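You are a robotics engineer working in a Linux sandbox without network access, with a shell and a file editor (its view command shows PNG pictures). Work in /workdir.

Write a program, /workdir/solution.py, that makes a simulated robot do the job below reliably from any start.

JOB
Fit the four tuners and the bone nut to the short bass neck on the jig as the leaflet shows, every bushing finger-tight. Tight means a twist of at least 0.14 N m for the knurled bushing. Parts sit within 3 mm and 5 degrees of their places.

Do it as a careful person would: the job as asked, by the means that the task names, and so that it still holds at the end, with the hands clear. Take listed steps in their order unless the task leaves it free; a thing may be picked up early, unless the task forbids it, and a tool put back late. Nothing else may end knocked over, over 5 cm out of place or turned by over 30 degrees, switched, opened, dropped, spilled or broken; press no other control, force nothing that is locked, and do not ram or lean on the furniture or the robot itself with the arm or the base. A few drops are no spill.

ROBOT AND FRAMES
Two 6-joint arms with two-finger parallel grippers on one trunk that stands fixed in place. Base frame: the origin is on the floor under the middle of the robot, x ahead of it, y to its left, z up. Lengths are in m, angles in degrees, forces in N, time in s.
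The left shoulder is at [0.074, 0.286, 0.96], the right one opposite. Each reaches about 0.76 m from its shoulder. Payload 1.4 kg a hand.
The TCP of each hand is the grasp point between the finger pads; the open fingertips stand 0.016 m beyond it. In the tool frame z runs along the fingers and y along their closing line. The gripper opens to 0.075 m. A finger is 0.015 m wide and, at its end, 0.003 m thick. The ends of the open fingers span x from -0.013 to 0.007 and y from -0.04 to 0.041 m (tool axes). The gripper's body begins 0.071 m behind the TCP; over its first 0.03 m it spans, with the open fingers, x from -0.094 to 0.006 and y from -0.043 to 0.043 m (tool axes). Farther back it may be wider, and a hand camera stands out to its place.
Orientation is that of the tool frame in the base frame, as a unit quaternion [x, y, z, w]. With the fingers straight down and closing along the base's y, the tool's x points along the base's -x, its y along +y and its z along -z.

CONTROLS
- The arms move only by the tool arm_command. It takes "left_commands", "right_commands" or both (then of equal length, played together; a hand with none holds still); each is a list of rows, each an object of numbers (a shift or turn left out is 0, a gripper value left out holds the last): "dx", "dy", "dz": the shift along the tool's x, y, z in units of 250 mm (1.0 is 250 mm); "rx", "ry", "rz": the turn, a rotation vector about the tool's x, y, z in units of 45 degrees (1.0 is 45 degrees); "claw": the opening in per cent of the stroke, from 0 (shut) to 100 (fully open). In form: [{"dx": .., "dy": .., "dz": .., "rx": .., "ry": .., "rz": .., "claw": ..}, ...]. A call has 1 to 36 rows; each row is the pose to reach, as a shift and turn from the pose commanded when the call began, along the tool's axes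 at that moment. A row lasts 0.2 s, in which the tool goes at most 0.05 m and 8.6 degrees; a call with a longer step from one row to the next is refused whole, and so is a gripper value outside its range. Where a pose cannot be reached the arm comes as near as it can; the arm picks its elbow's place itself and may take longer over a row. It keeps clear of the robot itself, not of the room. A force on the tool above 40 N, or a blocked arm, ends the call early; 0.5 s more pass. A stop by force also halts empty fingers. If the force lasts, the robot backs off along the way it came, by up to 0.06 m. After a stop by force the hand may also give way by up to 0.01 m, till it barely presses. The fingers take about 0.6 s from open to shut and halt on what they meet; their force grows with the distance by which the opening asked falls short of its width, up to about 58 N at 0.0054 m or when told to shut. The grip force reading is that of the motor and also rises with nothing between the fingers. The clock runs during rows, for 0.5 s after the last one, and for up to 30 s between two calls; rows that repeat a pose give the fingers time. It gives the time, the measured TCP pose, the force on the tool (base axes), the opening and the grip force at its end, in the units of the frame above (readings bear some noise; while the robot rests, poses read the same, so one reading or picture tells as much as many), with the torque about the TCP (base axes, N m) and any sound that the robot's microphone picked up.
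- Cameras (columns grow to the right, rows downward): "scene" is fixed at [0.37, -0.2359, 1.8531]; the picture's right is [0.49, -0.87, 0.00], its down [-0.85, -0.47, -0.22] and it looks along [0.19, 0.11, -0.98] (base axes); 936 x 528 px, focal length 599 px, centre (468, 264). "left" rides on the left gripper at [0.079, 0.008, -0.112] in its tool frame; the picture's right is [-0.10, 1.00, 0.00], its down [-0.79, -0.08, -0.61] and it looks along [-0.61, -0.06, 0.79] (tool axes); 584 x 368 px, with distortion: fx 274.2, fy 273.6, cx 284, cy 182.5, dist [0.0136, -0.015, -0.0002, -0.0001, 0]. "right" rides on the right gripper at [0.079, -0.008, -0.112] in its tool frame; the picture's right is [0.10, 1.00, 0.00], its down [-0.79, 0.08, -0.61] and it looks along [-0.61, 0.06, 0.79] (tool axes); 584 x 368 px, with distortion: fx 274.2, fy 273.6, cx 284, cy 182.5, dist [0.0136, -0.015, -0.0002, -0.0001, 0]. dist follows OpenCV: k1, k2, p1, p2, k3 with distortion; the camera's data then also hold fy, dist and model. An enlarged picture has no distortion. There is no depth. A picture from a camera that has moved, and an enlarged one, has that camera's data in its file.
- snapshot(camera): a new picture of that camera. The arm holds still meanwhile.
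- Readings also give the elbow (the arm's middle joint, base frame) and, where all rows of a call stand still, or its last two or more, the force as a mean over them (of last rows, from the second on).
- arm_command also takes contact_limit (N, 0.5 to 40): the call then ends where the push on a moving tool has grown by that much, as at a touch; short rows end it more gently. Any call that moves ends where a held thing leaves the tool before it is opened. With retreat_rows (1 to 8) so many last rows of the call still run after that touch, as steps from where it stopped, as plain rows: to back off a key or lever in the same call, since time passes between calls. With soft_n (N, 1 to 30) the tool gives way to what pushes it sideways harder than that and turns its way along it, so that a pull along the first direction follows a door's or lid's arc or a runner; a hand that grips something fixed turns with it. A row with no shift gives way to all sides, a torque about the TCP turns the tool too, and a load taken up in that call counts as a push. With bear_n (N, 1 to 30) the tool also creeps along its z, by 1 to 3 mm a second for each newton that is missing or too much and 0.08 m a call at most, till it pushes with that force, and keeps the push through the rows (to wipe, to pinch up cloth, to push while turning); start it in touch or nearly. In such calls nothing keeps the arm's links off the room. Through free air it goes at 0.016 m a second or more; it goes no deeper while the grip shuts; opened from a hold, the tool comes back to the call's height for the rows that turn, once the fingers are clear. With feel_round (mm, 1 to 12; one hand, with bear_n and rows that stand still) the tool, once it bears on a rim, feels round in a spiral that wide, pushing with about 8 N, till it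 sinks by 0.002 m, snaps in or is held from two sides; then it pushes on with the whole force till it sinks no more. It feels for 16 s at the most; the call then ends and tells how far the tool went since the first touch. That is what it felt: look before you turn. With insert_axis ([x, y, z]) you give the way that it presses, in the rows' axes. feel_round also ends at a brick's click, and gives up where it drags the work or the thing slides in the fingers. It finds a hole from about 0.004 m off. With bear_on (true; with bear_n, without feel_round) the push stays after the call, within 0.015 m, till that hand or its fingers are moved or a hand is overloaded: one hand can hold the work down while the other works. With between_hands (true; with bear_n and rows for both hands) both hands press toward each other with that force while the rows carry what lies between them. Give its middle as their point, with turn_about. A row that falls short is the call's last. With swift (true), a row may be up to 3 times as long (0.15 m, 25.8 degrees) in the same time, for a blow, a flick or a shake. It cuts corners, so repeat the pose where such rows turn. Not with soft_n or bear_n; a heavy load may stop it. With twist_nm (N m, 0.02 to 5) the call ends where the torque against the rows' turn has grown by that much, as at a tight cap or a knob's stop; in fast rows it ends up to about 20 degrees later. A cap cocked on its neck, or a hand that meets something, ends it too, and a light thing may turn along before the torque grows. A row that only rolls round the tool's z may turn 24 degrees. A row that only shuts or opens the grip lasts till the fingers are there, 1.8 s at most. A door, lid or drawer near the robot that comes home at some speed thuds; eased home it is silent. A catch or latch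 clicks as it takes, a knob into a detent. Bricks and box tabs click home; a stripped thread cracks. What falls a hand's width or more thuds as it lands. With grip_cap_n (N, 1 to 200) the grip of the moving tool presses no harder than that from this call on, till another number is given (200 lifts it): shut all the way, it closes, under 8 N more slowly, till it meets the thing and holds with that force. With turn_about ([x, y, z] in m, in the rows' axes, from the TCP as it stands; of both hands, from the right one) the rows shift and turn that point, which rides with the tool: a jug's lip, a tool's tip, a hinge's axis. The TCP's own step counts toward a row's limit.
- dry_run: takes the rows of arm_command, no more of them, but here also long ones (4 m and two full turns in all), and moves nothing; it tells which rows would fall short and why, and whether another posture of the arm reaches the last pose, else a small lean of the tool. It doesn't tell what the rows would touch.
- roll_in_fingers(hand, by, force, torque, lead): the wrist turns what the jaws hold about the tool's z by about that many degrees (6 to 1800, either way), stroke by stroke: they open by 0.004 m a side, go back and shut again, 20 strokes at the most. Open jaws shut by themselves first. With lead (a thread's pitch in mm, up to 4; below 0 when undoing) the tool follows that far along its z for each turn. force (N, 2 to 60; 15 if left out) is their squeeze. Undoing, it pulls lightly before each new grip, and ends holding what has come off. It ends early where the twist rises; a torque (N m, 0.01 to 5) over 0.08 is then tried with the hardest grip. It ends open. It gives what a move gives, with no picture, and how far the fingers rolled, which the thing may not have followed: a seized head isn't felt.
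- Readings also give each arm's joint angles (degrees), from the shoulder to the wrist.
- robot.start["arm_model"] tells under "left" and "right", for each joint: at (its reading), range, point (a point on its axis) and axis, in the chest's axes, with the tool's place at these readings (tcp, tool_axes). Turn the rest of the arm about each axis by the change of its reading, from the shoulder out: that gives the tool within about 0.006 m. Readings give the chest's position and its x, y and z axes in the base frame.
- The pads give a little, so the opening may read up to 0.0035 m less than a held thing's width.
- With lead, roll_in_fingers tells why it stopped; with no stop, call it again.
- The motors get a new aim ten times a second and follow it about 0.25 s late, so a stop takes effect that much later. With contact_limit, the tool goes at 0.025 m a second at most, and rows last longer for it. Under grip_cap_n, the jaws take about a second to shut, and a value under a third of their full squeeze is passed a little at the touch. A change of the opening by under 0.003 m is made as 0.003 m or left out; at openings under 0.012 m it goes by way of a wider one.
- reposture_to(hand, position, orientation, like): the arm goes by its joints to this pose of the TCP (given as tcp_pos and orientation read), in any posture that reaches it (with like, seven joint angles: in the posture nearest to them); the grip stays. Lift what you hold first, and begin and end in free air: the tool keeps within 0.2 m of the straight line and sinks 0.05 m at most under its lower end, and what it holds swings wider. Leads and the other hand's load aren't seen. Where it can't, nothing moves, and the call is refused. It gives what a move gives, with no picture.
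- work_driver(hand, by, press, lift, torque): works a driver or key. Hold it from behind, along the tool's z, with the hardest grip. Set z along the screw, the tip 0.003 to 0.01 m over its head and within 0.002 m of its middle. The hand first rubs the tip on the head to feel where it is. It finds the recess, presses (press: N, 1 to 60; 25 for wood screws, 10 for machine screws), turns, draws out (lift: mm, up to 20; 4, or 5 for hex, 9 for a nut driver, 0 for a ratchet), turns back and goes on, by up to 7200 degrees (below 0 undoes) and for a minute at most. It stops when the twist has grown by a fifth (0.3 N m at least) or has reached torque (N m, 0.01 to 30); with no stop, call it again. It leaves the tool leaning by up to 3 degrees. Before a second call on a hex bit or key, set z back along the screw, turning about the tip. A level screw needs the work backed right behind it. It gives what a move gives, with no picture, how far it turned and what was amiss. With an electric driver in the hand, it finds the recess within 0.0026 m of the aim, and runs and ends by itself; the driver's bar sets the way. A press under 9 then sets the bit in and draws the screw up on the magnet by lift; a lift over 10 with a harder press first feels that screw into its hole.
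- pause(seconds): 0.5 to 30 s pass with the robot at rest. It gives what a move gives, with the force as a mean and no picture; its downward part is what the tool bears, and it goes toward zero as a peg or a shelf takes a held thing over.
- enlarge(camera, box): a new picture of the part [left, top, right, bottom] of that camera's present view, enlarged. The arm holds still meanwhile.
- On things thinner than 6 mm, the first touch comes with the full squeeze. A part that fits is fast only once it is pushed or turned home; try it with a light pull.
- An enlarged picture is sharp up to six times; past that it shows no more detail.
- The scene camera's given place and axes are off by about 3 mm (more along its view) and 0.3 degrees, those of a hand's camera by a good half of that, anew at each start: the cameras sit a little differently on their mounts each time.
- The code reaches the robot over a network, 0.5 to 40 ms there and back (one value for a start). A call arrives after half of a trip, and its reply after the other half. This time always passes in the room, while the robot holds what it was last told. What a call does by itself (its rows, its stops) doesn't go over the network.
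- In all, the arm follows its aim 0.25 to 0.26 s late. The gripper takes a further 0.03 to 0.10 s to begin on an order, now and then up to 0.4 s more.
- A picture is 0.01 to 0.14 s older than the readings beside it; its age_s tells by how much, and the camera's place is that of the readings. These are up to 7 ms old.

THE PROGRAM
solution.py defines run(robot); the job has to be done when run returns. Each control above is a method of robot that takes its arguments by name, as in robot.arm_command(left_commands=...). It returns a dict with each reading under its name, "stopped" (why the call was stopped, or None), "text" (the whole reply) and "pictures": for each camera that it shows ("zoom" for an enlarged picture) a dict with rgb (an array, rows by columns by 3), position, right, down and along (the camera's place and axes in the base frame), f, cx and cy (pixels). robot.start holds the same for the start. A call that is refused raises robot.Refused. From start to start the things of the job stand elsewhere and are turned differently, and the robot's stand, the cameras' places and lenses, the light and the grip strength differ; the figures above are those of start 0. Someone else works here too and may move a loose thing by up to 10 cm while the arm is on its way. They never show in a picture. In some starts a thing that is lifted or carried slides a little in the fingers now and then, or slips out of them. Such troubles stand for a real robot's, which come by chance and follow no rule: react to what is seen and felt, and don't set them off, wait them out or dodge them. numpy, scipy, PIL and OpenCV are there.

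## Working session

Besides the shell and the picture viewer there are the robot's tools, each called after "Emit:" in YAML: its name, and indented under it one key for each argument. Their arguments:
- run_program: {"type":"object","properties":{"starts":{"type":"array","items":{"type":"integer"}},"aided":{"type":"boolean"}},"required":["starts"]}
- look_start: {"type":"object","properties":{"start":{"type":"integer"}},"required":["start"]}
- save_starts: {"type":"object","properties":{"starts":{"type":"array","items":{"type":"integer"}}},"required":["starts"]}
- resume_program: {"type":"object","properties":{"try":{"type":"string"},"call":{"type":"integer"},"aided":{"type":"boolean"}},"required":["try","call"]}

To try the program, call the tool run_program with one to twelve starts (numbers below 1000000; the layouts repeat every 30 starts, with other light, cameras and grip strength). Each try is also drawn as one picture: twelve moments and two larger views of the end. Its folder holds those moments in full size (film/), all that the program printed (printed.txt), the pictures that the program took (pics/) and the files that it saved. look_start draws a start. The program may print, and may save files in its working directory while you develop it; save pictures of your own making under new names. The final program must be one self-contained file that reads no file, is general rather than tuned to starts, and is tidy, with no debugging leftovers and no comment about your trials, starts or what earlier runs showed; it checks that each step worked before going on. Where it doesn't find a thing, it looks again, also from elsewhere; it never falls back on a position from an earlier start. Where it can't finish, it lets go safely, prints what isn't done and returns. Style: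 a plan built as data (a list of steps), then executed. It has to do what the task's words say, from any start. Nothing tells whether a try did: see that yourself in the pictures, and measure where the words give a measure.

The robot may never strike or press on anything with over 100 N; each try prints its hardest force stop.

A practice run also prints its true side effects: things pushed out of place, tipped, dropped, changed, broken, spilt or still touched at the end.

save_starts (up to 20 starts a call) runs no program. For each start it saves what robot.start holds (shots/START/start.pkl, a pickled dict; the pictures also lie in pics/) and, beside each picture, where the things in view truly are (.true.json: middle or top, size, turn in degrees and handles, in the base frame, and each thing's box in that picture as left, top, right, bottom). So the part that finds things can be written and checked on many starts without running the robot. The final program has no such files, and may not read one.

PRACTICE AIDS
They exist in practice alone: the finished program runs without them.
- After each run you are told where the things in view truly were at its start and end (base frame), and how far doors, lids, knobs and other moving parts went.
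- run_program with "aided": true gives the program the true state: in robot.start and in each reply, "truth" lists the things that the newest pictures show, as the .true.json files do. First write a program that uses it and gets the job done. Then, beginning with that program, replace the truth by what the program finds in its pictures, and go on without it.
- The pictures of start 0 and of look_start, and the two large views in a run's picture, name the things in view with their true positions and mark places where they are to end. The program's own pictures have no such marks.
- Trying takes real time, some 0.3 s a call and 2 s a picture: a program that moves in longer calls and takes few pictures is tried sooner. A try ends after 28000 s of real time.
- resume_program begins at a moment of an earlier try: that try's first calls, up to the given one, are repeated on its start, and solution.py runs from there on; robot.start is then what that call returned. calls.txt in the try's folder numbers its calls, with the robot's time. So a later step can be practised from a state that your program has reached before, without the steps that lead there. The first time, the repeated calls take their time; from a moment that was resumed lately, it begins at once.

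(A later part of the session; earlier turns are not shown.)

```bash
cd /workdir && cat src/30_arm.py
```

```text
# ---------------------------------------------------------------- the arms (joints in degrees)

UPPER_ARM, FOREARM, CRANK, WRIST, HAND, TCP_OFFSET = 0.264, 0.2522, 13.76, 0.0739, 0.1664, 0.044
LEAST_BEND, BEND = 10, np.array([0, -0.49, 1, -0.51, 0, 0])
LIMITS = np.array([[-148, -88, CRANK + LEAST_BEND, -88, 2, -118], [173, 118, 175, 88, 178, 118]])
FOLDED = np.array([-120.0, 8, 96, 61, 90, 0])
STIFFNESS = np.array([80.0, 80, 80, 10, 10, 10]) * DEG
BACKLASH = np.array([0.11, 0.06, 0.01, 0.02, 0.09, 0.05])
SCATTER = np.array([0.12, 0.22, 0.4, 0.25, 0.15, 0.14])
MOST_BIAS = np.array([0.15, 0.25, 0, 0.3, 0.15, 0.15])
LEAST_STEP = np.array([0.15, 0.45, 0.5, 0.2, 0.15, 0.15])
JOINT_SETS = [np.flatnonzero(chosen) for chosen in itertools.product((0, 1), repeat=6)][1:]
TRIMS = 14
STROKE = 0.075
PAD = np.array([2.0, 0.0, 10.3]) * MM
NO_LOAD = (0.0, (0, 0, 0))
DOWN, SIDEWAYS = np.eye(6)[[1, 4]]

# An arm that rests further than this behind its aim counts as blocked.  Under a heavy load, the
# joints that are to stay are therefore left to their friction.
MOST_LEAD, EASED = np.array([0.06, 9 * DEG]), np.array([0, 0.7, 0.7, 0.7, 0, 0])

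# What the filter learns: joint offsets, the shoulder's pose, two link lengths, the give of three
# joints under gravity, a rest that holds only near the present posture, and a shift of the tool.
ERROR_START = np.r_[np.zeros(6), 2 * MM, 0, -3 * MM, 0, -0.7 * DEG, 0, 0, 0, 0.06, 0, 0.24, np.zeros(9)]
ERROR_SPREAD = np.r_[0.6, 0.8, 0.6, 3.2, 1.6, 2.2, spread(6, 2, 0.35, 0.15), MM, MM,
                     0.04, 0.1, 0.2, spread(0.8, 0.8, 0.17, 0.17), 3.5 * MM, 1.5 * MM, 2 * MM]
LOCAL, TOOL_SHIFT = slice(17, 23), slice(23, 26)
UPRIGHT = np.array([0.0, 30, 90, 60, 90, 0])


def shoulder(side):
    return np.array([0.06, -0.3 * side, 0.96])


def chain(side, q, longer=(0.0, 0.0)):
    """The tool's pose, and each joint's axis with a point on it; side is 1 for the right arm."""
    swing = shift(*shoulder(side)) @ turn("z", side * q[0])
    pitches = np.array([q[1], q[1] + q[2] - CRANK, q[1] + q[2] + q[3]]) * DEG
    lengths = np.array([UPPER_ARM + longer[0], FOREARM + longer[1], WRIST])
    local = np.zeros((6, 3))
    local[2:5, 0], local[2:5, 2] = (lengths * np.sin(pitches)).cumsum(), (lengths * np.cos(pitches)).cumsum()
    local[1:, 0] += 0.02
    local[5] = local[4]
    wrist = swing @ shift(*local[4]) @ turn("y", pitches[2] / DEG) @ turn("x", side * (q[4] - 90))
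    axes = np.array([(0, 0, side), *[swing[:3, 1]] * 3, side * wrist[:3, 0], side * wrist[:3, 2]])
    return wrist @ turn("z", side * q[5]) @ shift(TCP_OFFSET, 0, HAND), axes, apply(swing, local)


def joints_for(side, pose):
    """The joint angles for a pose of the tool; the elbow comes out straight where it is too far."""
    wrist = apply(pose, (-TCP_OFFSET, 0, -HAND)) - shoulder(side)
    swing = np.arctan2(wrist[1], wrist[0]) / DEG
    local = turn("z", -swing) @ pose
    across, pitch = np.arcsin(np.clip(-local[1, 2], -1, 1)), np.arctan2(local[0, 2], local[2, 2]) % (2 * np.pi)
    roll = heading(turn("x", -across / DEG) @ turn("y", -pitch / DEG) @ local)
    out, up = np.hypot(*wrist[:2]) - 0.02 - WRIST * np.sin(pitch), wrist[2] - WRIST * np.cos(pitch)
    bend = np.arccos(np.clip((out ** 2 + up ** 2 - UPPER_ARM ** 2 - FOREARM ** 2)
                             / (2 * UPPER_ARM * FOREARM), -1, 1))
    lift = np.arctan2(out, up) - np.arctan2(FOREARM * np.sin(bend), UPPER_ARM + FOREARM * np.cos(bend))
    return np.array([side * swing, lift / DEG, bend / DEG + CRANK, (pitch - lift - bend) / DEG - CRANK,
                     side * across / DEG + 90, side * roll])


def jacobian(side, q, point=(0, 0, 0)):
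    """The shift of a point that rides with the tool, and the tool's turn, for one degree of each joint."""
    tool, axes, points = chain(side, q)
    return np.vstack([np.cross(axes, apply(tool, point) - points).T, axes.T]) * DEG


def damped(slope, miss, damping):
    """The damped least-squares step that makes up for a miss."""
    return slope.T @ np.linalg.solve(slope @ slope.T + damping ** 2 * np.eye(len(miss)), miss)


def gravity(side, q, load=NO_LOAD):
    """The torques on the joints from the arm's own weight, and from a load (kg, place in tool axes)."""
    tool, axes, points = chain(side, q)
    places = np.vstack([points[2:5], apply(tool, [(-0.041, 0, -0.11), load[1]])])
    lever = places[:, None] - points
    torques = 9.81 * (axes[:, 1] * lever[..., 0] - axes[:, 0] * lever[..., 1])
    carried = np.arange(6) <= np.array([[1], [2], [3], [5]])
    return np.array([1.1, 0.68, 0.22, 1.0]) @ (torques[:4] * carried), load[0] * torques[4]


def room(q):
    """How many degrees the joints keep from their limits."""
    return min((q - LIMITS[0]).min(), (LIMITS[1] - q).min())


class Arm:
    """One arm: where it truly is, and moves that allow for its friction.

    aim holds what the joints were last told; after a halt that is known only roughly, and the arm
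    is adrift.  q holds their readings plus the nudge, and is what postures are planned in.
    pose() gives the hand's place among the things, as learned from pictures.
    """

    def __init__(self, robot, name):
        self.robot, self.name, self.side = robot, name, 1 if name == "right" else -1
        self.errors, self.doubt = ERROR_START.copy(), np.diag(ERROR_SPREAD ** 2)
        self.q = self.reading = self.aim = self.mount = self.held = self.grip = self.taken_from = self.held_width = None
        self.play, self.bias, self.bias_doubt = np.zeros(6), np.zeros(6), np.full(6, 0.01)
        self.load, self.adrift, self.offset_slope = NO_LOAD, True, jacobian(self.side, UPRIGHT)[:3]
        self.read(robot.start)
        self.last_seen_at = self.q

    def read(self, reply):
        rounded = np.delete(reply[self.name + "_joint angles"], 2)
        miss = reply[self.name + "_tcp_pos"] - chain(self.side, rounded)[0][:3, 3]
        self.reading = rounded + damped(jacobian(self.side, rounded)[:3], miss, 0.0035)
        q = self.reading + self.nudge(self.reading)
        if self.q is not None:
            step = q - self.q
            self.play = np.clip(self.play - step * (np.abs(step) > 0.07), -BACKLASH, BACKLASH)
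        self.q, self.width = q, reply[self.name + "_grip_width"]
        self.force, self.moment = (np.array(reply[self.name + key]) for key in ("_ft_force", "_moment"))
        if self.held:
            self.held.pose = self.pose() @ self.grip

    # ---- where the hand is

    def nudge(self, reading, errors=None):
        """How far the joints stand from a reading, so that their offsets hardly shift an upright tool.

        It grows as the elbow straightens, and follows the reading by about a degree a row.
        """
        errors = self.errors if errors is None else errors
        twist = np.r_[errors[TOOL_SHIFT] - self.offset_slope @ errors[:6], 0, 0, 0]
        return damped(jacobian(self.side, reading), twist, 0.01 * DEG)

    def lost_bend(self, q):
        """The square of the least bend that the nudge leaves the elbow; below zero where it straightens it."""
        return 4 * self.nudge(q)[2] * (q[2] - CRANK)

    def reachable(self, q):
        """The posture within the joints' limits; where the elbow would be too straight, the hand falls short."""
        for _ in range(3):
            q = q + max(CRANK + np.sqrt(LEAST_BEND ** 2 + max(self.lost_bend(q), 0)) - q[2], 0) * BEND
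        return np.clip(q, *LIMITS)

    def reading_for(self, q):
        reading = q = self.reachable(q)
        for _ in range(3):
            elbow = (q[2] + CRANK + np.sqrt(max((q[2] - CRANK) ** 2 - self.lost_bend(reading), 0))) / 2
            reading = q - self.nudge(reading + (elbow - reading[2]) * BEND)
        return reading

    def pose(self, q=None, errors=None):
        if q is None:
            q = self.q if errors is None else self.reading + self.nudge(self.reading, errors)
        errors = self.errors if errors is None else errors
        bent = q + errors[:6] + self.play
        bent[1:4] += errors[14:17] * sum(gravity(self.side, q, self.load))[1:4]
        tool = motion(errors[6:12], shoulder(self.side)) @ chain(self.side, bent, errors[12:14])[0]
        return motion(errors[LOCAL], tool[:3, 3]) @ tool

    def solve(self, pose, rounds=3):
        """The posture in which the hand is at that pose."""
        q = joints_for(self.side, pose)
        for _ in range(rounds):
            q = joints_for(self.side, chain(self.side, q)[0] @ inverse(self.pose(q)) @ pose)
        return q

    def eye(self):
        """The camera's pose, how it depends on the errors, and its covariance."""
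        fade = np.ones(len(self.errors))
        fade[LOCAL] = np.exp(-np.sqrt(np.sum((self.q - self.last_seen_at) ** 2) + 9) / 50)
        self.last_seen_at = self.q
        self.errors = ERROR_START + fade * (self.errors - ERROR_START)
        self.doubt = self.doubt * np.outer(fade, fade) + np.diag((1 - fade ** 2) * ERROR_SPREAD ** 2)
        eye = self.pose() @ self.mount
        slope = np.stack([gap(self.pose(errors=self.errors + 0.01 * step) @ self.mount, eye) / (0.01 * step.sum())
                          for step in np.diag(ERROR_SPREAD)], 1)
        return eye, slope, slope @ self.doubt @ slope.T

    def learn(self, slope, miss, information):
        """Takes in how far the camera was found from where it was thought to be."""
        noise = slope @ self.doubt @ slope.T + np.diag(spread(0.25, 0.25, 0.05, 0.05) ** 2)
        gain = self.doubt @ slope.T @ information @ np.linalg.inv(noise @ information + np.eye(6))
        self.errors = self.errors + gain @ miss
        self.doubt = self.doubt - gain @ slope @ self.doubt
        self.q = self.reading + self.nudge(self.reading)
        if self.held:
            self.held.pose = self.pose() @ self.grip

    def hold(self, part, mass, middle=(0, 0, 0)):
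        """Notes that the fingers have shut on a part, which has brought it to their middle."""
        self.held, self.grip = part, inverse(self.pose()) @ part.pose
        self.taken_from, self.held_width = part.pose, self.width
        self.grip[1, 3] -= apply(self.grip, middle)[1]
        self.load = (mass, apply(self.grip, middle))
        part.pose = self.pose() @ self.grip

    def holding(self):
        return self.held is not None and abs(self.width - self.held_width) < min(0.5 * self.held_width, 0.005)

    @property
    def laden(self):
        return self.load[0] > 0.2

    # ---- moves

    def lead(self, q, way):
        """How far the joints' aim has to lead so that they come to rest at q, each going that way or not at all."""
        own, load = gravity(self.side, q, self.load)
        torque, way = np.abs(own + load), np.where(way == 0, EASED * self.laden, way)
        ahead = np.array([0.22, 0.25, 0.6, 0.42, 0.6, 0.5]) + np.array([0, 0.085, 0, 0.42, 0.4, 0]) * torque
        behind = np.array([0.22, 0.0, 0.82, 0.35, 0.6, 0.5]) + np.array([0, 0.148, 0, 0.62, 0.4, 0]) * torque
        return self.bias - load / STIFFNESS + (ahead - behind) / 2 + way * (ahead + behind) / 2

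    def aim_for(self, q, way):
        return self.reading_for(q) + self.lead(q, way)

    def rows_between(self, start, end, pace):
        """The tool's poses from one aim to another, close enough for a row each and for the nudge to keep up."""
        count = 1
        while True:
            aims = np.linspace(start, end, count + 1)
            poses = [chain(self.side, aim)[0] for aim in aims]
            gaps = np.array([gap(b, a) for a, b in zip(poses, poses[1:])]).reshape(-1, 2, 3)
            nudges = np.abs(np.diff([[*self.nudge(aim), 100 / (aim[2] - CRANK)] for aim in aims], axis=0))
            excess = max((np.linalg.norm(gaps, axis=2) / (0.049, 8.4 * DEG)).max() / pace,
                         (nudges[:, :6].max(1) + nudges[:, 6]).max() / 1.1)
            if excess < 1:
                return poses[1:]
            count = int(count * excess) + 1

    def send(self, aims, width=None, hold=2, pace=1.0, wait=0, **options):
        """Goes through the aims, in as many rows as the limits of a row ask for."""
        poses, last = [chain(self.side, self.aim)[0]] * (1 + wait), self.aim
        for aim in aims:
            aim = np.clip(aim, *LIMITS)
            poses, last = poses + self.rows_between(last, aim, pace), aim
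        poses += poses[-1:] * hold
        self.aim = last
        for first in range(0, len(poses) - 1, 36):
            rows = []
            for pose in poses[first + 1:first + 37]:
                twist = gap(inverse(poses[first]) @ pose, np.eye(4)) / np.repeat([0.25, 45 * DEG], 3)
                rows.append(dict(zip(("dx", "dy", "dz", "rx", "ry", "rz"), twist.tolist())))
                if width is not None:
                    rows[-1]["claw"] = float(np.clip(100 * width / STROKE, 0, 100))
            reply = self.robot.arm_command(**{self.name + "_commands": rows}, **options)
            self.read(reply)
            if reply["stopped"]:
                self.aim, self.adrift = self.reading, True
                raise Halt(f"the {self.name} arm was stopped: {reply['stopped']}")

    def reposture(self, q):
        """Goes to a posture by the robot's own means, after which its aim is known again."""
        tool = chain(self.side, q)[0]
        self.read(self.robot.reposture_to(
            hand=self.name, position=tool[:3, 3].tolist(), like=np.insert(q, 2, 0).tolist(),
            orientation=Rotation.from_matrix(tool[:3, :3]).as_quat().tolist()))
        self.aim, self.adrift = np.array(q, float), False

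    def find_aim(self):
        """Ends being adrift; the hand has to be in free air."""
        if self.adrift:
            self.reposture(np.clip(self.aim_for(self.q, 0), LIMITS[0] + 1, LIMITS[1] - 1))

    def aims_along(self, path):
        aims = []
        for start, end in zip([self.q] + list(path), path):
            way = np.sign(end - start) * (np.abs(end - start) > 0.12)
            if np.abs(end - start).max() > 12:
                aims.append(self.aim_for(start + (end - start) * 3 / np.abs(end - start).max(), way))
            if way.any():
                pieces = int(abs(end[2] - start[2]) / 25) + 1
                aims += [self.aim_for(q, way) for q in np.linspace(start, end, pieces + 1)[1:]]
        return aims

    def follow(self, path, **options):
        """Goes through the postures of a path."""
        aims = self.aims_along(path)
        self.send(aims + (aims[-1:] + [self.aim_for(path[-1], 0)]) * self.laden, **options)

    def line(self, target, pace=0.4, **options):
        """Goes straight to a pose."""
        start = self.pose()
        way = gap(target, start)
        count = int(max(np.linalg.norm(way[:3]) / 0.015, np.linalg.norm(way[3:]) / (6 * DEG))) + 1
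        self.follow([self.solve(motion(way * share, start[:3, 3]) @ start)
                     for share in np.arange(1, count + 1) / count], pace=pace, **options)

    def lifted(self, q, height, joints=(1, 3)):
        """The posture with the pads that much higher, by the shoulder and the wrist alone."""
        q, goal = np.array(q, float), apply(chain(self.side, q)[0], PAD) + (0, 0, height)
        rows = slice(2 if len(joints) == 1 else 0, 3)
        for _ in range(3):
            miss = goal - apply(chain(self.side, q)[0], PAD)
            q[list(joints)] += np.linalg.lstsq(jacobian(self.side, q, PAD)[rows, joints], miss[rows], rcond=None)[0]
        return q

    def rise(self, height, **options):
        """Goes straight up or down, while the joints that land least exactly stay stuck."""
        count = int(abs(height) / 0.012) + 1
        self.follow([self.lifted(self.q, height * (i + 1) / count) for i in range(count)], **options)

    def press(self, depth, push=0.0):
        """Lowers the hand by the shoulder alone, which then pushes as if to go further by push."""
        self.send([self.aim_for(self.q, 0)] + [self.aim_for(self.lifted(self.q, -share * (depth + push), (1,)), DOWN)
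                                               for share in np.linspace(0, 1, 5)])

    def bear(self, push):
        """After a move down, has the shoulder push as if to go further by that much."""
        self.send([self.aim + self.lifted(self.q, -push, (1,)) - self.q])

    def sway(self, angle):
        """While the shoulder pushes, has the wrist draw the hand slowly to either side."""
        self.send([self.aim + side * angle * SIDEWAYS for side in (1, -1, 0)], pace=0.05)

    def step(self, change):
        """Turns some joints a little and leaves the others stuck."""
        way, start = np.sign(change), self.q
        goal = start + (self.play + change + way * BACKLASH) * np.abs(way)
        lead = self.lead(goal, way)
        further = way * (way * (self.aim - self.reading - (goal - start + lead)) + 0.18).clip(0)
        expected = self.reading_for(goal) + further
        self.send([expected + lead])
        moved = way * (self.q - start) > 0.1
        gain = moved * self.bias_doubt / (self.bias_doubt + SCATTER ** 2)
        self.bias = (self.bias + gain * (expected - self.reading).clip(-1, 1)).clip(-MOST_BIAS, MOST_BIAS)
        self.bias_doubt = (1 - gain) * self.bias_doubt + 0.02 * SCATTER ** 2

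    def miss(self, target, point, hover=None):
        """How far a point of the hand is from its target, and how the joints change that.

        With hover, the hand should stand that much higher, on the arc along which press() goes.
        """
        miss, slope = gap(target @ shift(*point), self.pose() @ shift(*point)), jacobian(self.side, self.q, point)
        if hover is None:
            return miss, slope
        shear = np.eye(6)
        shear[:, 2] = -slope[:, 1] / slope[2, 1]
        shear[2, 2] = 1
        return shear @ miss + hover * np.eye(6)[2], shear @ slope

    def overreach(self, change):
        """How much a step would leave the laden arm too far behind its aim."""
        if not self.laden:
            return 0.0
        lag = jacobian(self.side, self.q) @ self.lead(self.q, np.sign(change))
        return max((np.linalg.norm(lag.reshape(2, 3), axis=1) / MOST_LEAD).max() - 1, 0) ** 2

    def settle(self, target, tolerance, point=PAD, hover=None, tries=TRIMS):
        """Trims the hand's pose, by the joints that land most exactly and ever less strictly.

        It tells how many steps that took.
        """
        for steps in range(tries):
            miss, slope = self.miss(target, point, hover)
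            miss, slope = miss / tolerance, slope / tolerance[:, None]
            if np.abs(miss).max() < max(1, 0.7 + 0.1 * steps):
                return steps
            options = []
            for joints in JOINT_SETS:
                some, change = slope[:, joints], np.zeros(6)
                change[joints] = damped(some, miss, 0.14)
                change[joints] = np.copysign(np.abs(change).clip(LEAST_STEP, 6), change)[joints]
                rest = np.abs(miss - slope @ change)
                cost = 4 * np.sum((rest - 0.5).clip(0) ** 2) + 0.3 * rest @ rest + 2000 * self.overreach(change)
                options.append((cost + 0.15 * np.sum((some * SCATTER[joints]) ** 2), change))
            self.step(min(options, key=lambda option: option[0])[1])
        return tries

    def fingers(self, width, hold=3, **options):
        self.send([self.aim], width, hold, **options)
```

```bash
cd /workdir && cat src/40_cell.py
```

```text
# ---------------------------------------------------------------- the bench and what is on it

WORK_AREA = np.array([(0.28, -0.74), (0.80, 0.66)])
BENCH_EDGE = -0.3

# For each kind: how many there are, the height of its top, the hues in which it stands out,
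# the headings to try, and how well the picture has to match at the least.
SEARCH = {
    "jig": (1, 22, [(-1, 0, 0)], range(-12, 13, 3), 0.25),
    "neck": (1, 24, [(0.8, 0.55, -0.3)], range(-42, 43, 3), 0.3),
    "rest": (1, 6, [(-0.6, -0.6, -0.4)], range(-45, 46, 3), 0.4),
    "tuner": (4, 12, [(-0.55, 0, 1)], range(0, 360, 10), 0.15),
    "nut": (1, NUT_HIGH, [(0, 0.4, 0.9)], range(0, 180, 10), 0.42),
    "bushing": (4, BUSHING_HIGH, [(0.6, 0.3, -0.75), (0.35, 0, -1), (0.7, 0.7, 0)], [0], 0.3),
    "washer": (4, WASHER_THICK, [(-0.6, -0.4, -0.1)], [0], 0.2),
}


def hand_pose(place, yaw, lean):
    """A hand with a level closing line whose fingers lean from straight down toward a heading."""
    return shift(*place) @ turn("z", yaw) @ turn("y", 180 - lean)


class Cell:
    """The robot with its arms, the loose things, and those that have been fitted."""

    def __init__(self, robot):
        self.robot, self.arms = robot, [Arm(robot, "left"), Arm(robot, "right")]
        self.loose, self.fitted, self.missed = [], {}, []
        self.scene, self.scene_error = None, np.eye(4)

    @property
    def things(self):
        return self.loose + list(self.fitted.values())

    @property
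    def jig(self):
        return self.fitted["jig", 0]

    def loose_parts(self, kind, goal):
        """The loose parts of a kind, the nearest to the goal first."""
        parts = [part for part in self.loose if part.kind == kind]
        if not parts:
            raise Setback(f"no loose {kind} is to be seen")
        return sorted(parts, key=lambda part: np.linalg.norm(part.place - goal[:3, 3]))

    def relief(self, margin, without=None):
        surroundings = [Thing("surroundings", self.jig.pose)] if self.fitted else []
        return Relief([thing for thing in self.things if thing is not without] + surroundings, margin)

    def on_bench(self, place):
        return not self.fitted or apply(inverse(self.jig.pose), place)[0] > BENCH_EDGE

    def misgiving(self, hand):
        """The cost of a pose of the hand that is like one in which it has missed a part."""
        return sum(3 * np.exp(-np.sum((gap(hand, pose) / spread(25, 4, 20, 20)) ** 2)) for pose in self.missed)

    # ---- from above

    def enlarged(self, left, top, width, height):
        reply = self.robot.enlarge(camera="scene", box=[left, top, left + width, top + height])
        view = View(reply["pictures"]["zoom"])
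        view.pose = self.scene_error @ view.pose
        return view

    def panorama(self):
        """The whole view of the scene camera, three times as sharp."""
        self.scene = self.scene or View(self.robot.snapshot(camera="scene")["pictures"]["scene"])
        width, height = (self.scene.size // 3).tolist()
        tiles = [[self.enlarged(j * width, i * height, width, height) for j in range(3)] for i in range(3)]
        view = tiles[0][0]
        view.rgb, view.size = np.vstack([np.hstack([tile.rgb for tile in row]) for row in tiles]), 3 * view.size
        return view

    def close_up(self, place):
        size = self.scene.size // 6
        corner = np.clip(self.scene.project(place) - size / 2, 0, self.scene.size - size).astype(int)
        return self.enlarged(*corner.tolist(), *size.tolist())

    def sightings(self, view, model, raised):
        """For each ground, the poses in which a picture may show a thing: on the bench, or on other things."""
        _, top, hues, yaws, _ = SEARCH[model.kind.split()[0]]
        relief = self.relief(0 if raised else 0.005)
        grounds = [(BENCH, WORK_AREA, WOOD, hue) for hue in hues if not raised]
        for thing in self.things * raised:
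            for solid in thing.solids:
                if np.ptp(solid.corners[:, :2], axis=0).min() > 0.04 and len(solid.ends):
                    corners = apply(thing.pose, solid.corners)
                    region = corners[:, :2].min(0) - 0.006, corners[:, :2].max(0) + 0.006
                    grounds.append((corners[:, 2].max(), region, solid.colour))
        for level, *ground in grounds:
            poses = likely_poses(view, model.moved(shift(z=level - BENCH)), top, yaws, *ground)
            poses = [(relief.lay(Thing(model.kind, pose)) if raised else pose, score) for pose, score in poses[:60]
                     if relief.headroom(pose[None, :3, 3]) > -MM and self.on_bench(pose[:3, 3])]
            yield [(pose, score) for pose, score in poses if slant(pose) < 50]

    def examine(self, view, thing):
        """The best fit near a sighting, with its pose; seen at a slant, that may be off by the side that shows."""
        _, top, _, yaws, _ = SEARCH[thing.kind.split()[0]]
        ray, swing = thing.place - view.pose[:3, 3], 0.6 * DEG * (yaws[-1] - yaws[0]) / len(yaws)
        spans = (0.003 + top * MM * min(np.hypot(*ray[:2]) / -ray[2], 2), 0.003, 0, 0, 0, swing)
        moves = grid(thing.place, turn("z", np.arctan2(ray[1], ray[0]) / DEG)[:3, :3], spans, (MM,) * 5 + (swing / 3,))
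        fit = best_fit([view], [thing], self.things + [GROUND], thing.place, spread(5, 0, 0, 5 * bool(swing)),
                       moves, 1.5, 2)
        return fit, fit.move @ thing.pose

    def find(self, view, kind, count, raised=False):
        """The loose things of a kind that a picture shows, apart from those that are known.

        A tuner's case looks alike from four sides, so each of them is tried for its key.
        """
        shape, turns = ("tuner from above", (0, 90, 180, 270)) if kind == "tuner" else (kind, (0,))
        found = []
        for poses in self.sightings(view, Thing(shape, standing(0, 0)), raised):
            for pose, score in poses[:2 * count + 2]:
                fit, pose = max((self.examine(view, Thing(shape, pose @ turn("z", yaw))) for yaw in turns),
                                key=lambda entry: (entry[0].quality - 0.45) * entry[0].count)
                if fit.count > 15 and fit.quality > 0.5 + 0.12 * raised and score * fit.quality > SEARCH[kind][-1]:
                    found.append((score * fit.quality, Thing(kind, pose)))
        chosen = []
        for _, thing in sorted(found, key=lambda entry: -entry[0]):
            if len(chosen) < count and all(np.linalg.norm(thing.place - t.place) > 0.018 for t in chosen):
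                chosen.append(thing)
        return chosen

    def seated_washers(self, view):
        """The washers that lie in their seats on the rest's ridge, apart from those that are known."""
        for rest, i in itertools.product([thing for thing in self.loose if thing.kind == "rest"], range(4)):
            seat = Thing("washer", rest.pose @ shift(0, -SEAT_PITCH * MM * i, RIDGE * MM))
            if all(np.linalg.norm(seat.place - thing.place) > 0.01 for thing in self.loose if thing is not rest):
                fit = Fit([view], [seat], self.things + [GROUND], seat.place, spread(1.5, 0, 0, 0), (2, 1.5))
                if fit.quality > 0.3 and fit.count > 15 and self.lacking("washer"):
                    yield seat.moved(fit.move)

    def lacking(self, kind):
        return max(SEARCH[kind][0] - sum(thing.kind == kind for thing in self.things), 0)

    def find_jig(self, view):
        """Finds the jig; how large and how tilted it appears tells where the scene camera truly is."""
        for jig in self.find(view, "jig", 1):
            seen = Fit([view], [jig], [GROUND], jig.place, spread(10, 10, 0.3, 1), (3, 2, 1.5, 1.5)).move @ jig.pose
            place = seen[:3, 3] + view.pose[:3, 2] * (BENCH - seen[2, 3]) / view.pose[2, 2]
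            self.fitted["jig", 0] = Thing("jig", standing(*place[:2], heading(seen)))
            self.scene_error = self.jig.pose @ inverse(seen)
            view.pose = self.scene_error @ view.pose
            return
        raise Setback("the jig is not to be seen")

    def take_note(self, view):
        """Adds the things that a picture shows and that are not yet known."""
        if not self.fitted:
            self.find_jig(view)
        for kind in SEARCH:
            if kind == "washer":
                self.loose.extend(self.seated_washers(view))
            for raised in (False, True)[:SEARCH[kind][0]]:
                self.loose += self.find(view, kind, self.lacking(kind), raised) if self.lacking(kind) else []

    def survey(self):
        """Finds the things that are not yet known: from above with the arms out of the way, then by the hands."""
        for arm in self.arms:
            self.park(arm)
            arm.doubt = arm.doubt + np.diag(0.2 * ERROR_SPREAD) ** 2
        self.take_note(self.panorama())
        for side, y in ((0, -0.2), (0, 0.0), (0, 0.17), (1, -0.4), (1, -0.6), (1, -0.78)):
            if any(map(self.lacking, SEARCH)):
                with contextlib.suppress(Setback):
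                    self.take_turn(self.arms[side])
                    for view in self.look_round(self.arms[side], y, ((0.3, 0.16, 0, 0), (0.45, 0.15, 0, 10))):
                        self.take_note(view)

    # ---- from the hands

    def hand_view(self, arm):
        view = View(self.robot.snapshot(camera=arm.name)["pictures"][arm.name])
        if arm.mount is None:
            tool = chain(arm.side, arm.reading)[0]
            fingers = hand_parts(tool, arm.width)
            moves = grid(tool[:3, 3], view.pose[:3, :3], (0.004, 0.004, 0, 0, 0, 0), (MM,) * 6)
            fit = best_fit([view], fingers, [], view.pose[:3, 3], spread(1.2, 1.2, 0.15, 0.15), moves)
            arm.mount = inverse(tool) @ inverse(fit.move) @ view.pose
        return view

    def look(self, arm, anchors=None):
        """Learns where a hand is from what its camera shows of the anchors (of all things, if none are named)."""
        view = self.hand_view(arm)
        view.pose, slope, doubt = arm.eye()
        eye, axes = view.pose[:3, 3], view.pose[:3, :3]
        hand = hand_parts(arm.pose(), arm.width) + [arm.held] * bool(arm.held) + [GROUND]
        sight = np.sqrt(np.trace(doubt[3:, 3:]) / 3 + np.trace(doubt[:3, :3]) / 3 / 0.15 ** 2)
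        doubt = doubt + np.diag(spread(2, 2, 0.5, 0.5) ** 2)
        for span in (min(4 * sight, 7.2 * DEG), 9.6 * DEG):
            moves = grid(eye, axes, (0, 0, 0, span, span, 0.6 * span), np.array([0, 0, 0, 0.6, 0.6, 1.5]) * DEG)
            fit = best_fit([view], self.things, hand, eye, doubt, moves, 2.5)
            miss = gap(fit.move @ shift(*eye), shift(*eye))
            if fit.quality > 0.38 and miss @ np.linalg.solve(doubt, miss) < 45:
                break
            if fit.count < 150:
                return view
        else:
            raise Setback(f"the {arm.name} camera does not show what it should")
        anchors = anchors or self.things
        others = [thing.moved(fit.move) for thing in self.things if thing not in anchors]
        fit = Fit([view], anchors, others + hand, eye, spread(10, 10, 3, 3), (3, 1.5), fit.move)
        arm.learn(slope, gap(inverse(fit.move) @ view.pose, view.pose), fit.information)
        view.pose = arm.pose() @ arm.mount
        return view

    def refit(self, arm, views, things, sigma, least=0.3):
        """Corrects the pose of some things that move as one, and tells what share of their edges is seen."""
        others = [t for t in self.things if t not in things] + hand_parts(arm.pose(), arm.width) + [GROUND]
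        pivot = apply(arm.pose(), PAD) if arm.held in things else things[0].skin().mean(0)
        fit = best_fit(views, things, others, pivot, sigma, scatter(pivot, sigma))
        if fit.quality > least:
            for thing in things:
                thing.pose = fit.move @ thing.pose
            if arm.held in things:
                arm.grip = inverse(arm.pose()) @ arm.held.pose
        return fit.quality

    # ---- getting about

    @staticmethod
    def waypoints(arm, start, end):
        """Postures that keep a wide swing from bulging out: folded up, or on the straight line."""
        if min(start[0], end[0]) < FOLDED[0] + 10 < max(start[0], end[0]):
            return [np.r_[max(start[0], end[0]), FOLDED[1:]]]
        if abs(start[0] - end[0]) < 20:
            return []
        middle = arm.pose((start + end) / 2)
        middle[:3, 3] = (arm.pose(start) + arm.pose(end))[:3, 3] / 2
        return [arm.reachable(arm.solve(middle))]

    def travel(self, arm, goal, **options):
        """Takes an arm to a posture, no higher over the things than it must go."""
        relief, points = self.relief(0.012), hand_skin(STROKE)
        if arm.held:
            points = np.vstack([points, apply(inverse(arm.pose()), arm.held.skin())])
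        heights = [arm.pose(q)[2, 3] for q in (arm.q, goal)]
        for level in min(heights) + np.arange(0, 0.2, 0.015):
            ends = [arm.reachable(arm.lifted(q, max(level - z, 0))) for q, z in zip((arm.q, goal), heights)]
            path = [ends[0], *self.waypoints(arm, *ends), ends[1]]
            postures = np.concatenate([np.linspace(a, b, 20) for a, b in zip(path, path[1:])])
            if all(relief.headroom(apply(arm.pose(q), points)) > 0.012 for q in postures):
                return arm.follow(path + [goal], **options)
        raise Setback(f"the {arm.name} arm has no clear way")

    def park(self, arm):
        """Swings an arm back, where it hides nothing from the scene camera."""
        if arm.aim is None:
            arm.reposture(np.r_[-45, FOLDED[1:]])
        if np.abs(arm.q - FOLDED).max() > 5:
            self.travel(arm, FOLDED)

    def look_round(self, arm, y, stops):
        """Yields the hand's views toward y on the jig; a stop tells how far out, how high, how turned and leaning."""
        toward = apply(self.jig.pose, (-0.1, y, 0)) - shoulder(arm.side)
        bearing = np.arctan2(toward[1], toward[0]) / DEG
        for radius, height, yaw, lean in stops:
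            place = apply(standing(*shoulder(arm.side)[:2], bearing), (radius, 0, height))
            self.travel(arm, arm.reachable(arm.solve(hand_pose(place, bearing + yaw, lean))), width=STROKE, hold=4)
            yield self.look(arm)

    def take_turn(self, arm):
        """Parks the other arm; an arm that has not worked yet first looks round to learn its errors."""
        self.park(self.arms[arm is self.arms[0]])
        stops = ((0.38, 0.15, 0, 5), (0.46, 0.14, 30, 30), (0.5, 0.13, -25, 40)) * (arm.mount is None)
        return not list(self.look_round(arm, -0.25 - 0.15 * arm.side, stops))
```

```bash
cd /workdir && cat src/50_grips.py src/60_moves.py
```

```text
# ---------------------------------------------------------------- choosing how to take a part

YAW_STEP = 6
YAWS, LEANS = np.arange(0, 360, YAW_STEP), np.arange(0, 66, 4)


def pinch(yaw, lean, corner, back=0.0):
    """The hand's pose in a part's frame, with the pads on its upright axis, or back from it."""
    height = corner + 4 * (np.sin(lean * DEG) + np.cos(lean * DEG))
    return turn("z", yaw) @ hand_pose((-back * MM, 0, height * MM), 0, lean) @ shift(*-PAD)


@dataclasses.dataclass
class Hold:
    """A way to hold a part; lengths are in mm."""
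    width: float            # between the pads
    opening: float          # of the fingers on their way to it
    release: float          # of the fingers as they leave it in its place; 0 if it cannot be fitted so
    force: float            # of the grip
    corners: tuple = ()     # heights of the fingers' lowest corner above its base
    tilt: float = 0.0       # how far it may lean when it is fitted
    yaws: tuple = tuple(YAWS)
    backs: tuple = (0.0,)   # how far the pads may stay back from its axis

    @property
    def squares(self):
        """Whether the pads meet flat faces, and so turn the part square to them."""
        return len(self.yaws) < len(YAWS)

    @property
    def flush(self):
        """Whether the fingers have to come down on what the part lies on."""
        return 0 < self.corners[0] < 1

    @property
    def grips(self):
        return np.array(list(itertools.product(LEANS, self.corners, self.backs)))


HOLDS = {
    "tuner": [Hold(11.8, 34, 30, 40, (20, 25))],
    "washer": [Hold(24.0, 50, 36, 20, (-3.5,), 16), Hold(24.0, 44, 36, 20, (0.6,), 16)],
    "bushing": [Hold(20.3, 40, 34, 20, (2.0,), 12)],
    "nut": [Hold(4.8, 24, 18, 30, (5.7, 7.0), 12, (0, 180)), Hold(38.0, 52, 0, 20, (1.2,), 0, (90, 270), (0, 4, 5))],
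}
MASS = {"tuner": 0.06, "neck": 0.42}
PERIOD = {"tuner": 360, "nut": 180}


def strain(arm, hand):
    """The cost of a pose of the hand that takes the joints near their limits."""
    if room(joints_for(arm.side, hand)) < -14:
        return np.inf
    q = arm.solve(hand, 1)
    if room(q) > 1:
        q[2] = CRANK + np.sqrt(max((q[2] - CRANK) ** 2 - max(arm.lost_bend(q), 0), 0))
    margins = np.minimum(q - LIMITS[0], LIMITS[1] - q)
    return np.sum((1 - margins / np.array([15, 15, 20, 15, 20, 15])).clip(0) ** 2 * 4) if room(q) > 1 else np.inf


@dataclasses.dataclass
class Leg:
    """One carry: the grip in the part's frame, where the part goes, and how much it then leans."""
    cost: float
    arm: Arm = None
    hold: Hold = None
    grip: np.ndarray = None
    goal: np.ndarray = None
    tilt: float = 0.0
    last: bool = True


class Planner:
    """Finds a grip with which an arm can take a part and fit it, or else a place to set it down first."""

    def __init__(self, cell, part):
        self.cell, self.part = cell, part
        self.reliefs = [cell.relief(margin, part) for margin in (0.002, 0.006, 0.012)]
        self.alike = range(0, len(YAWS), PERIOD.get(part.kind, YAW_STEP) // YAW_STEP)

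    def costs(self, arm, pose, hold, opening):
        """The cost of each heading and grip of the hand for the part at that pose."""
        costs = np.full((len(YAWS), len(hold.grips)), np.inf)
        if np.linalg.norm((pose[:3, 3] - shoulder(arm.side))[:2]) > 0.77:
            return costs
        opened, closed = hand_skin(opening * MM), hand_skin(hold.width * MM)
        for yaw, (j, (lean, corner, back)) in itertools.product(hold.yaws, enumerate(hold.grips)):
            hand = pose @ pinch(yaw, lean, corner, back)
            cost = strain(arm, hand)
            if cost < np.inf:
                points = apply(hand, opened)
                tight = [relief.headroom(points) < 0.5 * MM for relief in self.reliefs]
                blocked = tight[0] or self.reliefs[0].headroom(apply(hand, closed)) < 0.5 * MM
                cost += np.inf if blocked else 1.5 * tight[1] + 0.4 * tight[2] + self.cell.misgiving(hand)
                costs[yaw // YAW_STEP, j] = cost + 0.01 * lean + 0.1 * (corner - hold.corners[0] + back)
        return costs

    @staticmethod
    def pair(start, end, hold, tilt):
        """For each turn of the part between two tables: the least cost, and the entries that give it."""
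        lean, corner, back = np.abs(hold.grips[:, None] - hold.grips).T
        change = np.where((lean <= tilt) & (corner + back == 0), 1.5 * lean / max(tilt, 1), np.inf)
        best = []
        for turned in range(len(YAWS)):
            total = start[:, :, None] + change + np.roll(end, -turned, 0)[:, None]
            best.append((total.min(), *np.unravel_index(total.argmin(), total.shape)))
        return best

    def spots(self, *arms):
        """Free places on the bench, the likeliest for a handover between those arms first."""
        jig = self.cell.jig.place
        x, y = np.meshgrid(np.arange(-0.265, -0.07, 0.01) + jig[0], np.arange(-0.4, jig[1] + 0.13, 0.01))
        places = np.stack([x.ravel(), y.ravel(), np.full(x.size, BENCH)], 1)
        relief = self.reliefs[0]
        free = MM * cv2.distanceTransform(np.uint8(relief.heights == 0), cv2.DIST_L2, 3)[tuple(relief.cells(places).T)]
        rank = 0.1 * np.linalg.norm(places - self.part.place, axis=1) - free.clip(0, 0.045) + 9 * (free < 0.022)
        for arm in arms:
            rank += (np.linalg.norm((places - shoulder(arm.side))[:, :2], axis=1) - 0.48).clip(0)
        for _ in range(8):
            place = places[rank.argmin()]
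            rank[np.linalg.norm(places - place, axis=1) < 0.05] = 99
            yield standing(*place[:2])

    def direct(self, goal, hold, takes):
        """The best carry straight to the goal."""
        best = Leg(np.inf)
        for arm, take in zip(self.cell.arms, takes):
            pairs = self.pair(take, self.costs(arm, goal, hold, hold.release), hold, hold.tilt)
            for turned in self.alike:
                cost, i, j, k = pairs[turned]
                if cost < best.cost:
                    best = Leg(cost, arm, hold, pinch(YAWS[i], *hold.grips[j]), goal @ turn("z", YAWS[turned]),
                               hold.grips[k, 0] - hold.grips[j, 0])
        return best

    def staged(self, goal, hold, takes, best):
        """A carry to a place on the bench from which the part can be fitted, if that beats the best so far."""
        arms, then = self.cell.arms, [other for other in HOLDS[self.part.kind] if other.release][-1]
        fits = [self.costs(arm, goal, then, then.release) for arm in arms]
        first, second = (int(np.argmin([table.min() for table in tables])) for tables in (takes, fits))
        least = takes[first].min() + fits[second].min() + 3.0
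        for spot in self.spots(arms[first], arms[second]):
            if best.cost <= least + 1.2:
                break
            down = self.costs(arms[first], spot, hold, hold.opening)
            up = self.costs(arms[second], spot, then, then.opening)
            back = np.array(self.pair(fits[second], up, then, then.tilt))[:, 0]
            for turned, (cost, i, j, _) in enumerate(self.pair(takes[first], down, hold, 0)):
                cost += np.roll(back, -turned)[self.alike].min() + 3.0
                pose = spot @ turn("z", YAWS[turned])
                if cost < best.cost and self.reliefs[1].headroom(Thing(self.part.kind, pose).skin()) > -MM:
                    best = Leg(cost, arms[first], hold, pinch(YAWS[i], *hold.grips[j]), pose, 0, False)
        return best

    def leg(self, goal):
        """The next carry that brings the part toward its goal; its cost is infinite if there is none."""
        for hold in HOLDS[self.part.kind]:
            takes = [self.costs(arm, self.part.pose, hold, hold.opening) for arm in self.cell.arms]
            best = self.direct(goal, hold, takes) if hold.release else Leg(np.inf)
            if best.cost > 4.2:
                best = self.staged(goal, hold, takes, best)
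            if best.cost < np.inf:
                break
        return best
# ---------------------------------------------------------------- taking and placing

HOVER = 0.006
FACE, TIPS, THREADS = CORK_TOP + HEAD_FACE, BOARD + POST_TOP, BOARD + THREAD_TOP

# For each kind: where the first one goes on the jig, and how far off it may be seen there (mm).
SEATS = {
    "tuner": ((0, 0, BOARD), (3, 3, 3)),
    "neck": ((0, 0, CORK_TOP), (3, 3, 3)),
    "washer": ((0, 0, FACE), (3, 3, 6)),
    "bushing": ((0, 0, THREADS - 2.5), (3, 3, 6)),
    "nut": ((NECK_AXIS, SLOT, CORK_TOP + SLOT_FLOOR), (2.1, 1.3, 3)),
}

# Where a part is tried, one after the other (mm ahead and aside); the camera tells distance least well.
GROPING = ((-0.2, 0), (-2.2, 0), (1.8, 0), (-4.2, 0), (-1, 0.9), (-1, -0.9), (-6, 0), (3.5, 0))
NUT_GROPING = ((0.4, 0), (0.4, 0.4), (0.4, -0.4), (-0.4, 0), (1.2, 0), (0.4, 1), (0.4, -1), (-1, 0), (1.8, 0))


def seat(cell, kind, index):
    return cell.jig.pose @ shift(*np.multiply(SEATS[kind][0], MM)) @ shift(y=-PITCH * MM * index)


def locate(cell, arm, part):
    """Corrects a loose part's pose from the hand's camera; a washer on the rest's ridge goes with the rest."""
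    ridge = BENCH + RIDGE * MM
    rest = [t for t in cell.loose if t.kind == "rest" or (t.kind == "washer" and abs(t.place[2] - ridge) < 0.3 * MM)]
    sigma = spread(3, 0, 0, 1 if part in rest else 4 * (part.kind in PERIOD))
    return cell.refit(arm, [cell.look(arm)], rest if part in rest else [part], sigma) > 0.3


def shut(arm, hold):
    """Closes the fingers and tells whether they are as far apart as the part is wide."""
    arm.fingers(max(hold.width - 7, 0) * MM, 6, grip_cap_n=hold.force)
    return -3.5 < arm.width / MM - hold.width < 1.5


def reach(cell, arm, part, grip):
    """Brings the open fingers round a part; where trims do not get there, they come down on it from above."""
    def height():
        return -arm.miss(part.pose @ grip, PAD)[0][2]

    arm.rise(0.004 - height())
    locate(cell, arm, part)
    if arm.settle(part.pose @ grip, spread(1.2, 0.9, 1.5, 1.5), tries=8) < 8:
        return True
    for _ in range(3):
        arm.rise(0.01)
        locate(cell, arm, part)
        arm.settle(part.pose @ grip, spread(1.2, 3, 1.5, 1.5), hover=0.009)
        arm.press(height())
        if height() > 0.0015:
            arm.bear(height() + 0.001)
        if (np.abs(arm.miss(part.pose @ grip, PAD)[0]) < spread(3, 2.5, 3, 3)).all():
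            return True
    return False


def take(cell, part, leg):
    """Closes the fingers on a loose part and lifts it."""
    arm, grip = leg.arm, leg.grip
    cell.missed.append(part.pose @ grip)
    cell.travel(arm, arm.lifted(arm.solve(part.pose @ grip), 0.045), width=leg.hold.opening * MM)
    if not locate(cell, arm, part):
        raise Setback(f"the {part.kind} is not where it was")
    arm.settle(arm.pose(arm.lifted(arm.solve(part.pose @ grip), 0.045)), spread(2.5, 10, 2, 2))
    if not reach(cell, arm, part, grip):
        raise Setback(f"the hand does not get to the {part.kind}")
    if leg.hold.flush:
        arm.press(0.002 - arm.miss(part.pose @ grip, PAD)[0][2])
    if not shut(arm, leg.hold):
        raise Setback(f"the fingers missed the {part.kind}")
    if leg.hold.squares:
        squaring = np.r_[0, 0, 0, np.cross((part.pose @ grip)[:3, 1], arm.pose()[:3, 1])]
        part.pose = motion(squaring, part.place) @ part.pose
    cell.missed.pop()
    cell.loose.remove(part)
    arm.hold(part, MASS.get(part.kind, 0.0))
    arm.rise(0.02)


def inspect(cell, arm, anchors=None):
    """Looks where the hand is, and how the part sits in it."""
    part = arm.held
    if not arm.holding():
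        raise Setback(f"the {part.kind} has slipped out of the fingers")
    views, sigma = [cell.look(arm, anchors)], spread(1, 2, 2, 3 * (part.kind == "tuner"))
    if cell.refit(arm, views, [part], sigma) < 0.3:
        cell.refit(arm, views, [part], 3 * sigma, 0.45)


def hand_for(arm, leg, height, ahead=0.0, aside=0.0):
    """The hand's pose that has the held part that high over its goal, and off it ahead of the hand and aside."""
    across = (leg.goal @ leg.grip)[:3, 1]
    move = np.r_[ahead * np.cross(across, (0, 0, 1)) + aside * across + (0, 0, height), -leg.tilt * DEG * across]
    return motion(move, leg.goal[:3, 3]) @ leg.goal @ inverse(arm.grip)


def over_goal(arm, leg):
    return arm.held.place[2] - leg.goal[2, 3]


def line_up(cell, arm, leg, entry, tolerance, offset):
    """Looks and trims till a press will take the held part through its place's entry, that high over the goal."""
    steps = []
    for wider in (1, 1.2, 1.4, 1.6):
        inspect(cell, arm, list(cell.fitted.values()))
        steps.append(arm.settle(hand_for(arm, leg, entry, *offset), wider * tolerance, arm.grip[:3, 3], HOVER))
        if steps.count(TRIMS) > 1:
            raise Setback(f"something keeps the {arm.held.kind} from its place")
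        if not steps[-1]:
            return


def has_sunk(cell, arm, leg, height):
    """Whether the held part is less than that high over its goal, at once or after some coaxing.

    The nut is swayed into its slot, along which nothing centres it; the other parts are pushed harder.
    """
    nut = arm.held.kind == "nut"
    for coaxed in (False, True):
        if coaxed and nut:
            arm.sway(3)
        elif coaxed:
            arm.bear(0.008)
        inspect(cell, arm, list(cell.fitted.values()))
        if over_goal(arm, leg) < height:
            off = apply(inverse(leg.goal), arm.held.place)
            return abs(off[0]) < 0.0013 if nut else np.hypot(*off[:2]) < 0.009
    return False


def insert(cell, arm, leg, entry, depth, tolerance, offsets=GROPING):
    """Carries the held part over its place and presses it in through the entry, by that depth."""
    cell.travel(arm, arm.lifted(arm.solve(hand_for(arm, leg, entry)), 0.024))
    for offset in np.multiply(offsets, MM):
        line_up(cell, arm, leg, entry, tolerance, offset)
        arm.press(over_goal(arm, leg) - entry + depth, 0.004)
        if has_sunk(cell, arm, leg, entry - 0.55 * depth):
            return
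        arm.rise(0.008 + max(entry - over_goal(arm, leg), 0))
    raise Setback(f"the {arm.held.kind} does not go into its place")


def let_go(arm, width):
    """Stops pushing, and bearing a load, and opens the fingers."""
    way, arm.load = DOWN * (not arm.laden), NO_LOAD
    arm.send([arm.aim_for(arm.q, way)], hold=1)
    part, arm.held = arm.held, None
    arm.fingers(width * MM)
    return part


def accept(cell, part, index):
    """Counts a part as fitted if it is in its seat."""
    place = seat(cell, part.kind, index)
    off = gap(part.pose, place)
    if (np.abs(off[:3]) < np.multiply(SEATS[part.kind][1], MM)).all() and np.linalg.norm(off[3:]) < 4 * DEG:
        cell.loose.remove(part)
        part.pose, cell.fitted[part.kind, index] = place, part
    return part not in cell.loose


def is_bone(view, nut, neck):
    """Whether a nut is paler than the head; the floor of the empty slot has much the same outline."""
    spots = [apply(nut.pose, (0, 0, NUT_HIGH * MM)), apply(neck.pose, (-0.03, -0.15, HEAD_FACE * MM))]
    nut_blue, head_blue = view.colours(view.project(spots)[None], 2.0)[0, :, 2]
    return nut_blue > 1.35 * head_blue


def check_seat(cell, kind, index):
    """Looks from above whether a part sits in its seat; one that is only close to it stays loose."""
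    for arm in cell.arms:
        cell.park(arm)
    part, anchor = Thing(kind, seat(cell, kind, index)), cell.fitted.get(("neck", 0), cell.jig)
    view, others = cell.close_up(part.place), [t for t in cell.fitted.values() if t is not anchor] + [GROUND]
    fit = Fit([view], [anchor], others + [part], part.place, spread(2, 0, 0, 0.5), (10, 6, 3, 2))
    view.pose = inverse(fit.move) @ view.pose
    moves = grid(part.place, part.pose[:3, :3], (0.012, 0.004, 0, 0, 0, 0), (0.5 * MM,) * 6)
    fit = best_fit([view], [part], others + [anchor], part.place, spread(6, 0, 0, 2), moves, 2.5)
    cell.loose = [t for t in cell.loose if t.kind != kind or np.linalg.norm(t.place - part.place) > 0.02]
    if fit.quality < 0.47 or (kind == "nut" and not is_bone(view, part.moved(fit.move), anchor)):
        return False
    cell.loose.append(part.moved(fit.move))
    return accept(cell, cell.loose[-1], index)


def leave_fitted(cell, leg, index, height):
    """Lets go of the held part and lifts the hand; its camera, or else the scene's, has to show the part seated."""
    part = let_go(leg.arm, leg.hold.release)
    part.pose = seat(cell, part.kind, index)
    cell.loose.append(part)
    leg.arm.rise(height)
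    if part.kind != "nut":
        with contextlib.suppress(Setback):
            views = [cell.look(leg.arm, list(cell.fitted.values()))]
            sigma = spread(1, SEATS[part.kind][1][2] / 3, 1, 2 * (part.kind in PERIOD))
            if cell.refit(leg.arm, views, [part], sigma) > 0.35 and accept(cell, part, index):
                return
    if not check_seat(cell, part.kind, index):
        raise Setback(f"the {part.kind} does not sit in its place")


def withdraw(arm):
    """Draws the open fingers back along themselves, and lifts the hand."""
    arm.line(arm.pose() @ shift(z=-0.02))
    arm.rise(0.03)


def set_down(cell, arm, goal):
    """Puts the held part down, upright, at a free place."""
    cell.travel(arm, arm.lifted(arm.solve(goal @ inverse(arm.grip)), 0.02))
    with contextlib.suppress(Setback):
        inspect(cell, arm)
    arm.settle(goal @ inverse(arm.grip), spread(1.5, 15, 2, 4), arm.grip[:3, 3], 0.015, 5)
    arm.press(arm.held.place[2] - goal[2, 3], 0.002)
    part = let_go(arm, arm.width / MM + 16)
    part.pose = standing(*part.place[:2], heading(part.pose), goal[2, 3] - BENCH)
    cell.loose.append(part)
    withdraw(arm)


def choose(cell, parts, goal):
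    """The first of the parts that can be brought toward the goal, and its next carry."""
    for part in parts:
        leg = Planner(cell, part).leg(goal)
        if leg.cost < np.inf:
            return part, leg
    raise Setback(f"no arm can take the {parts[0].kind} where it has to go")


def fetch(cell, kind, goal):
    """Has an arm take a loose part of that kind, in a grip with which it can be fitted at the goal."""
    parts = cell.loose_parts(kind, goal)
    for _ in range(4):
        part, leg = choose(cell, parts, goal)
        if not cell.take_turn(leg.arm):
            part, leg = choose(cell, parts, goal)
            cell.take_turn(leg.arm)
        take(cell, part, leg)
        if leg.last:
            return leg.arm, leg
        set_down(cell, leg.arm, leg.goal)
        parts = [part]
    raise Setback(f"no grip was found for the {kind}")


def fit_tuner(cell, index):
    arm, leg = fetch(cell, "tuner", seat(cell, "tuner", index))
    insert(cell, arm, leg, (RIM - BOARD) * MM, (RIM - BOARD) * MM, spread(0.75, 3.5, 1.5, 1.2))
    leave_fitted(cell, leg, index, 0.04)
```

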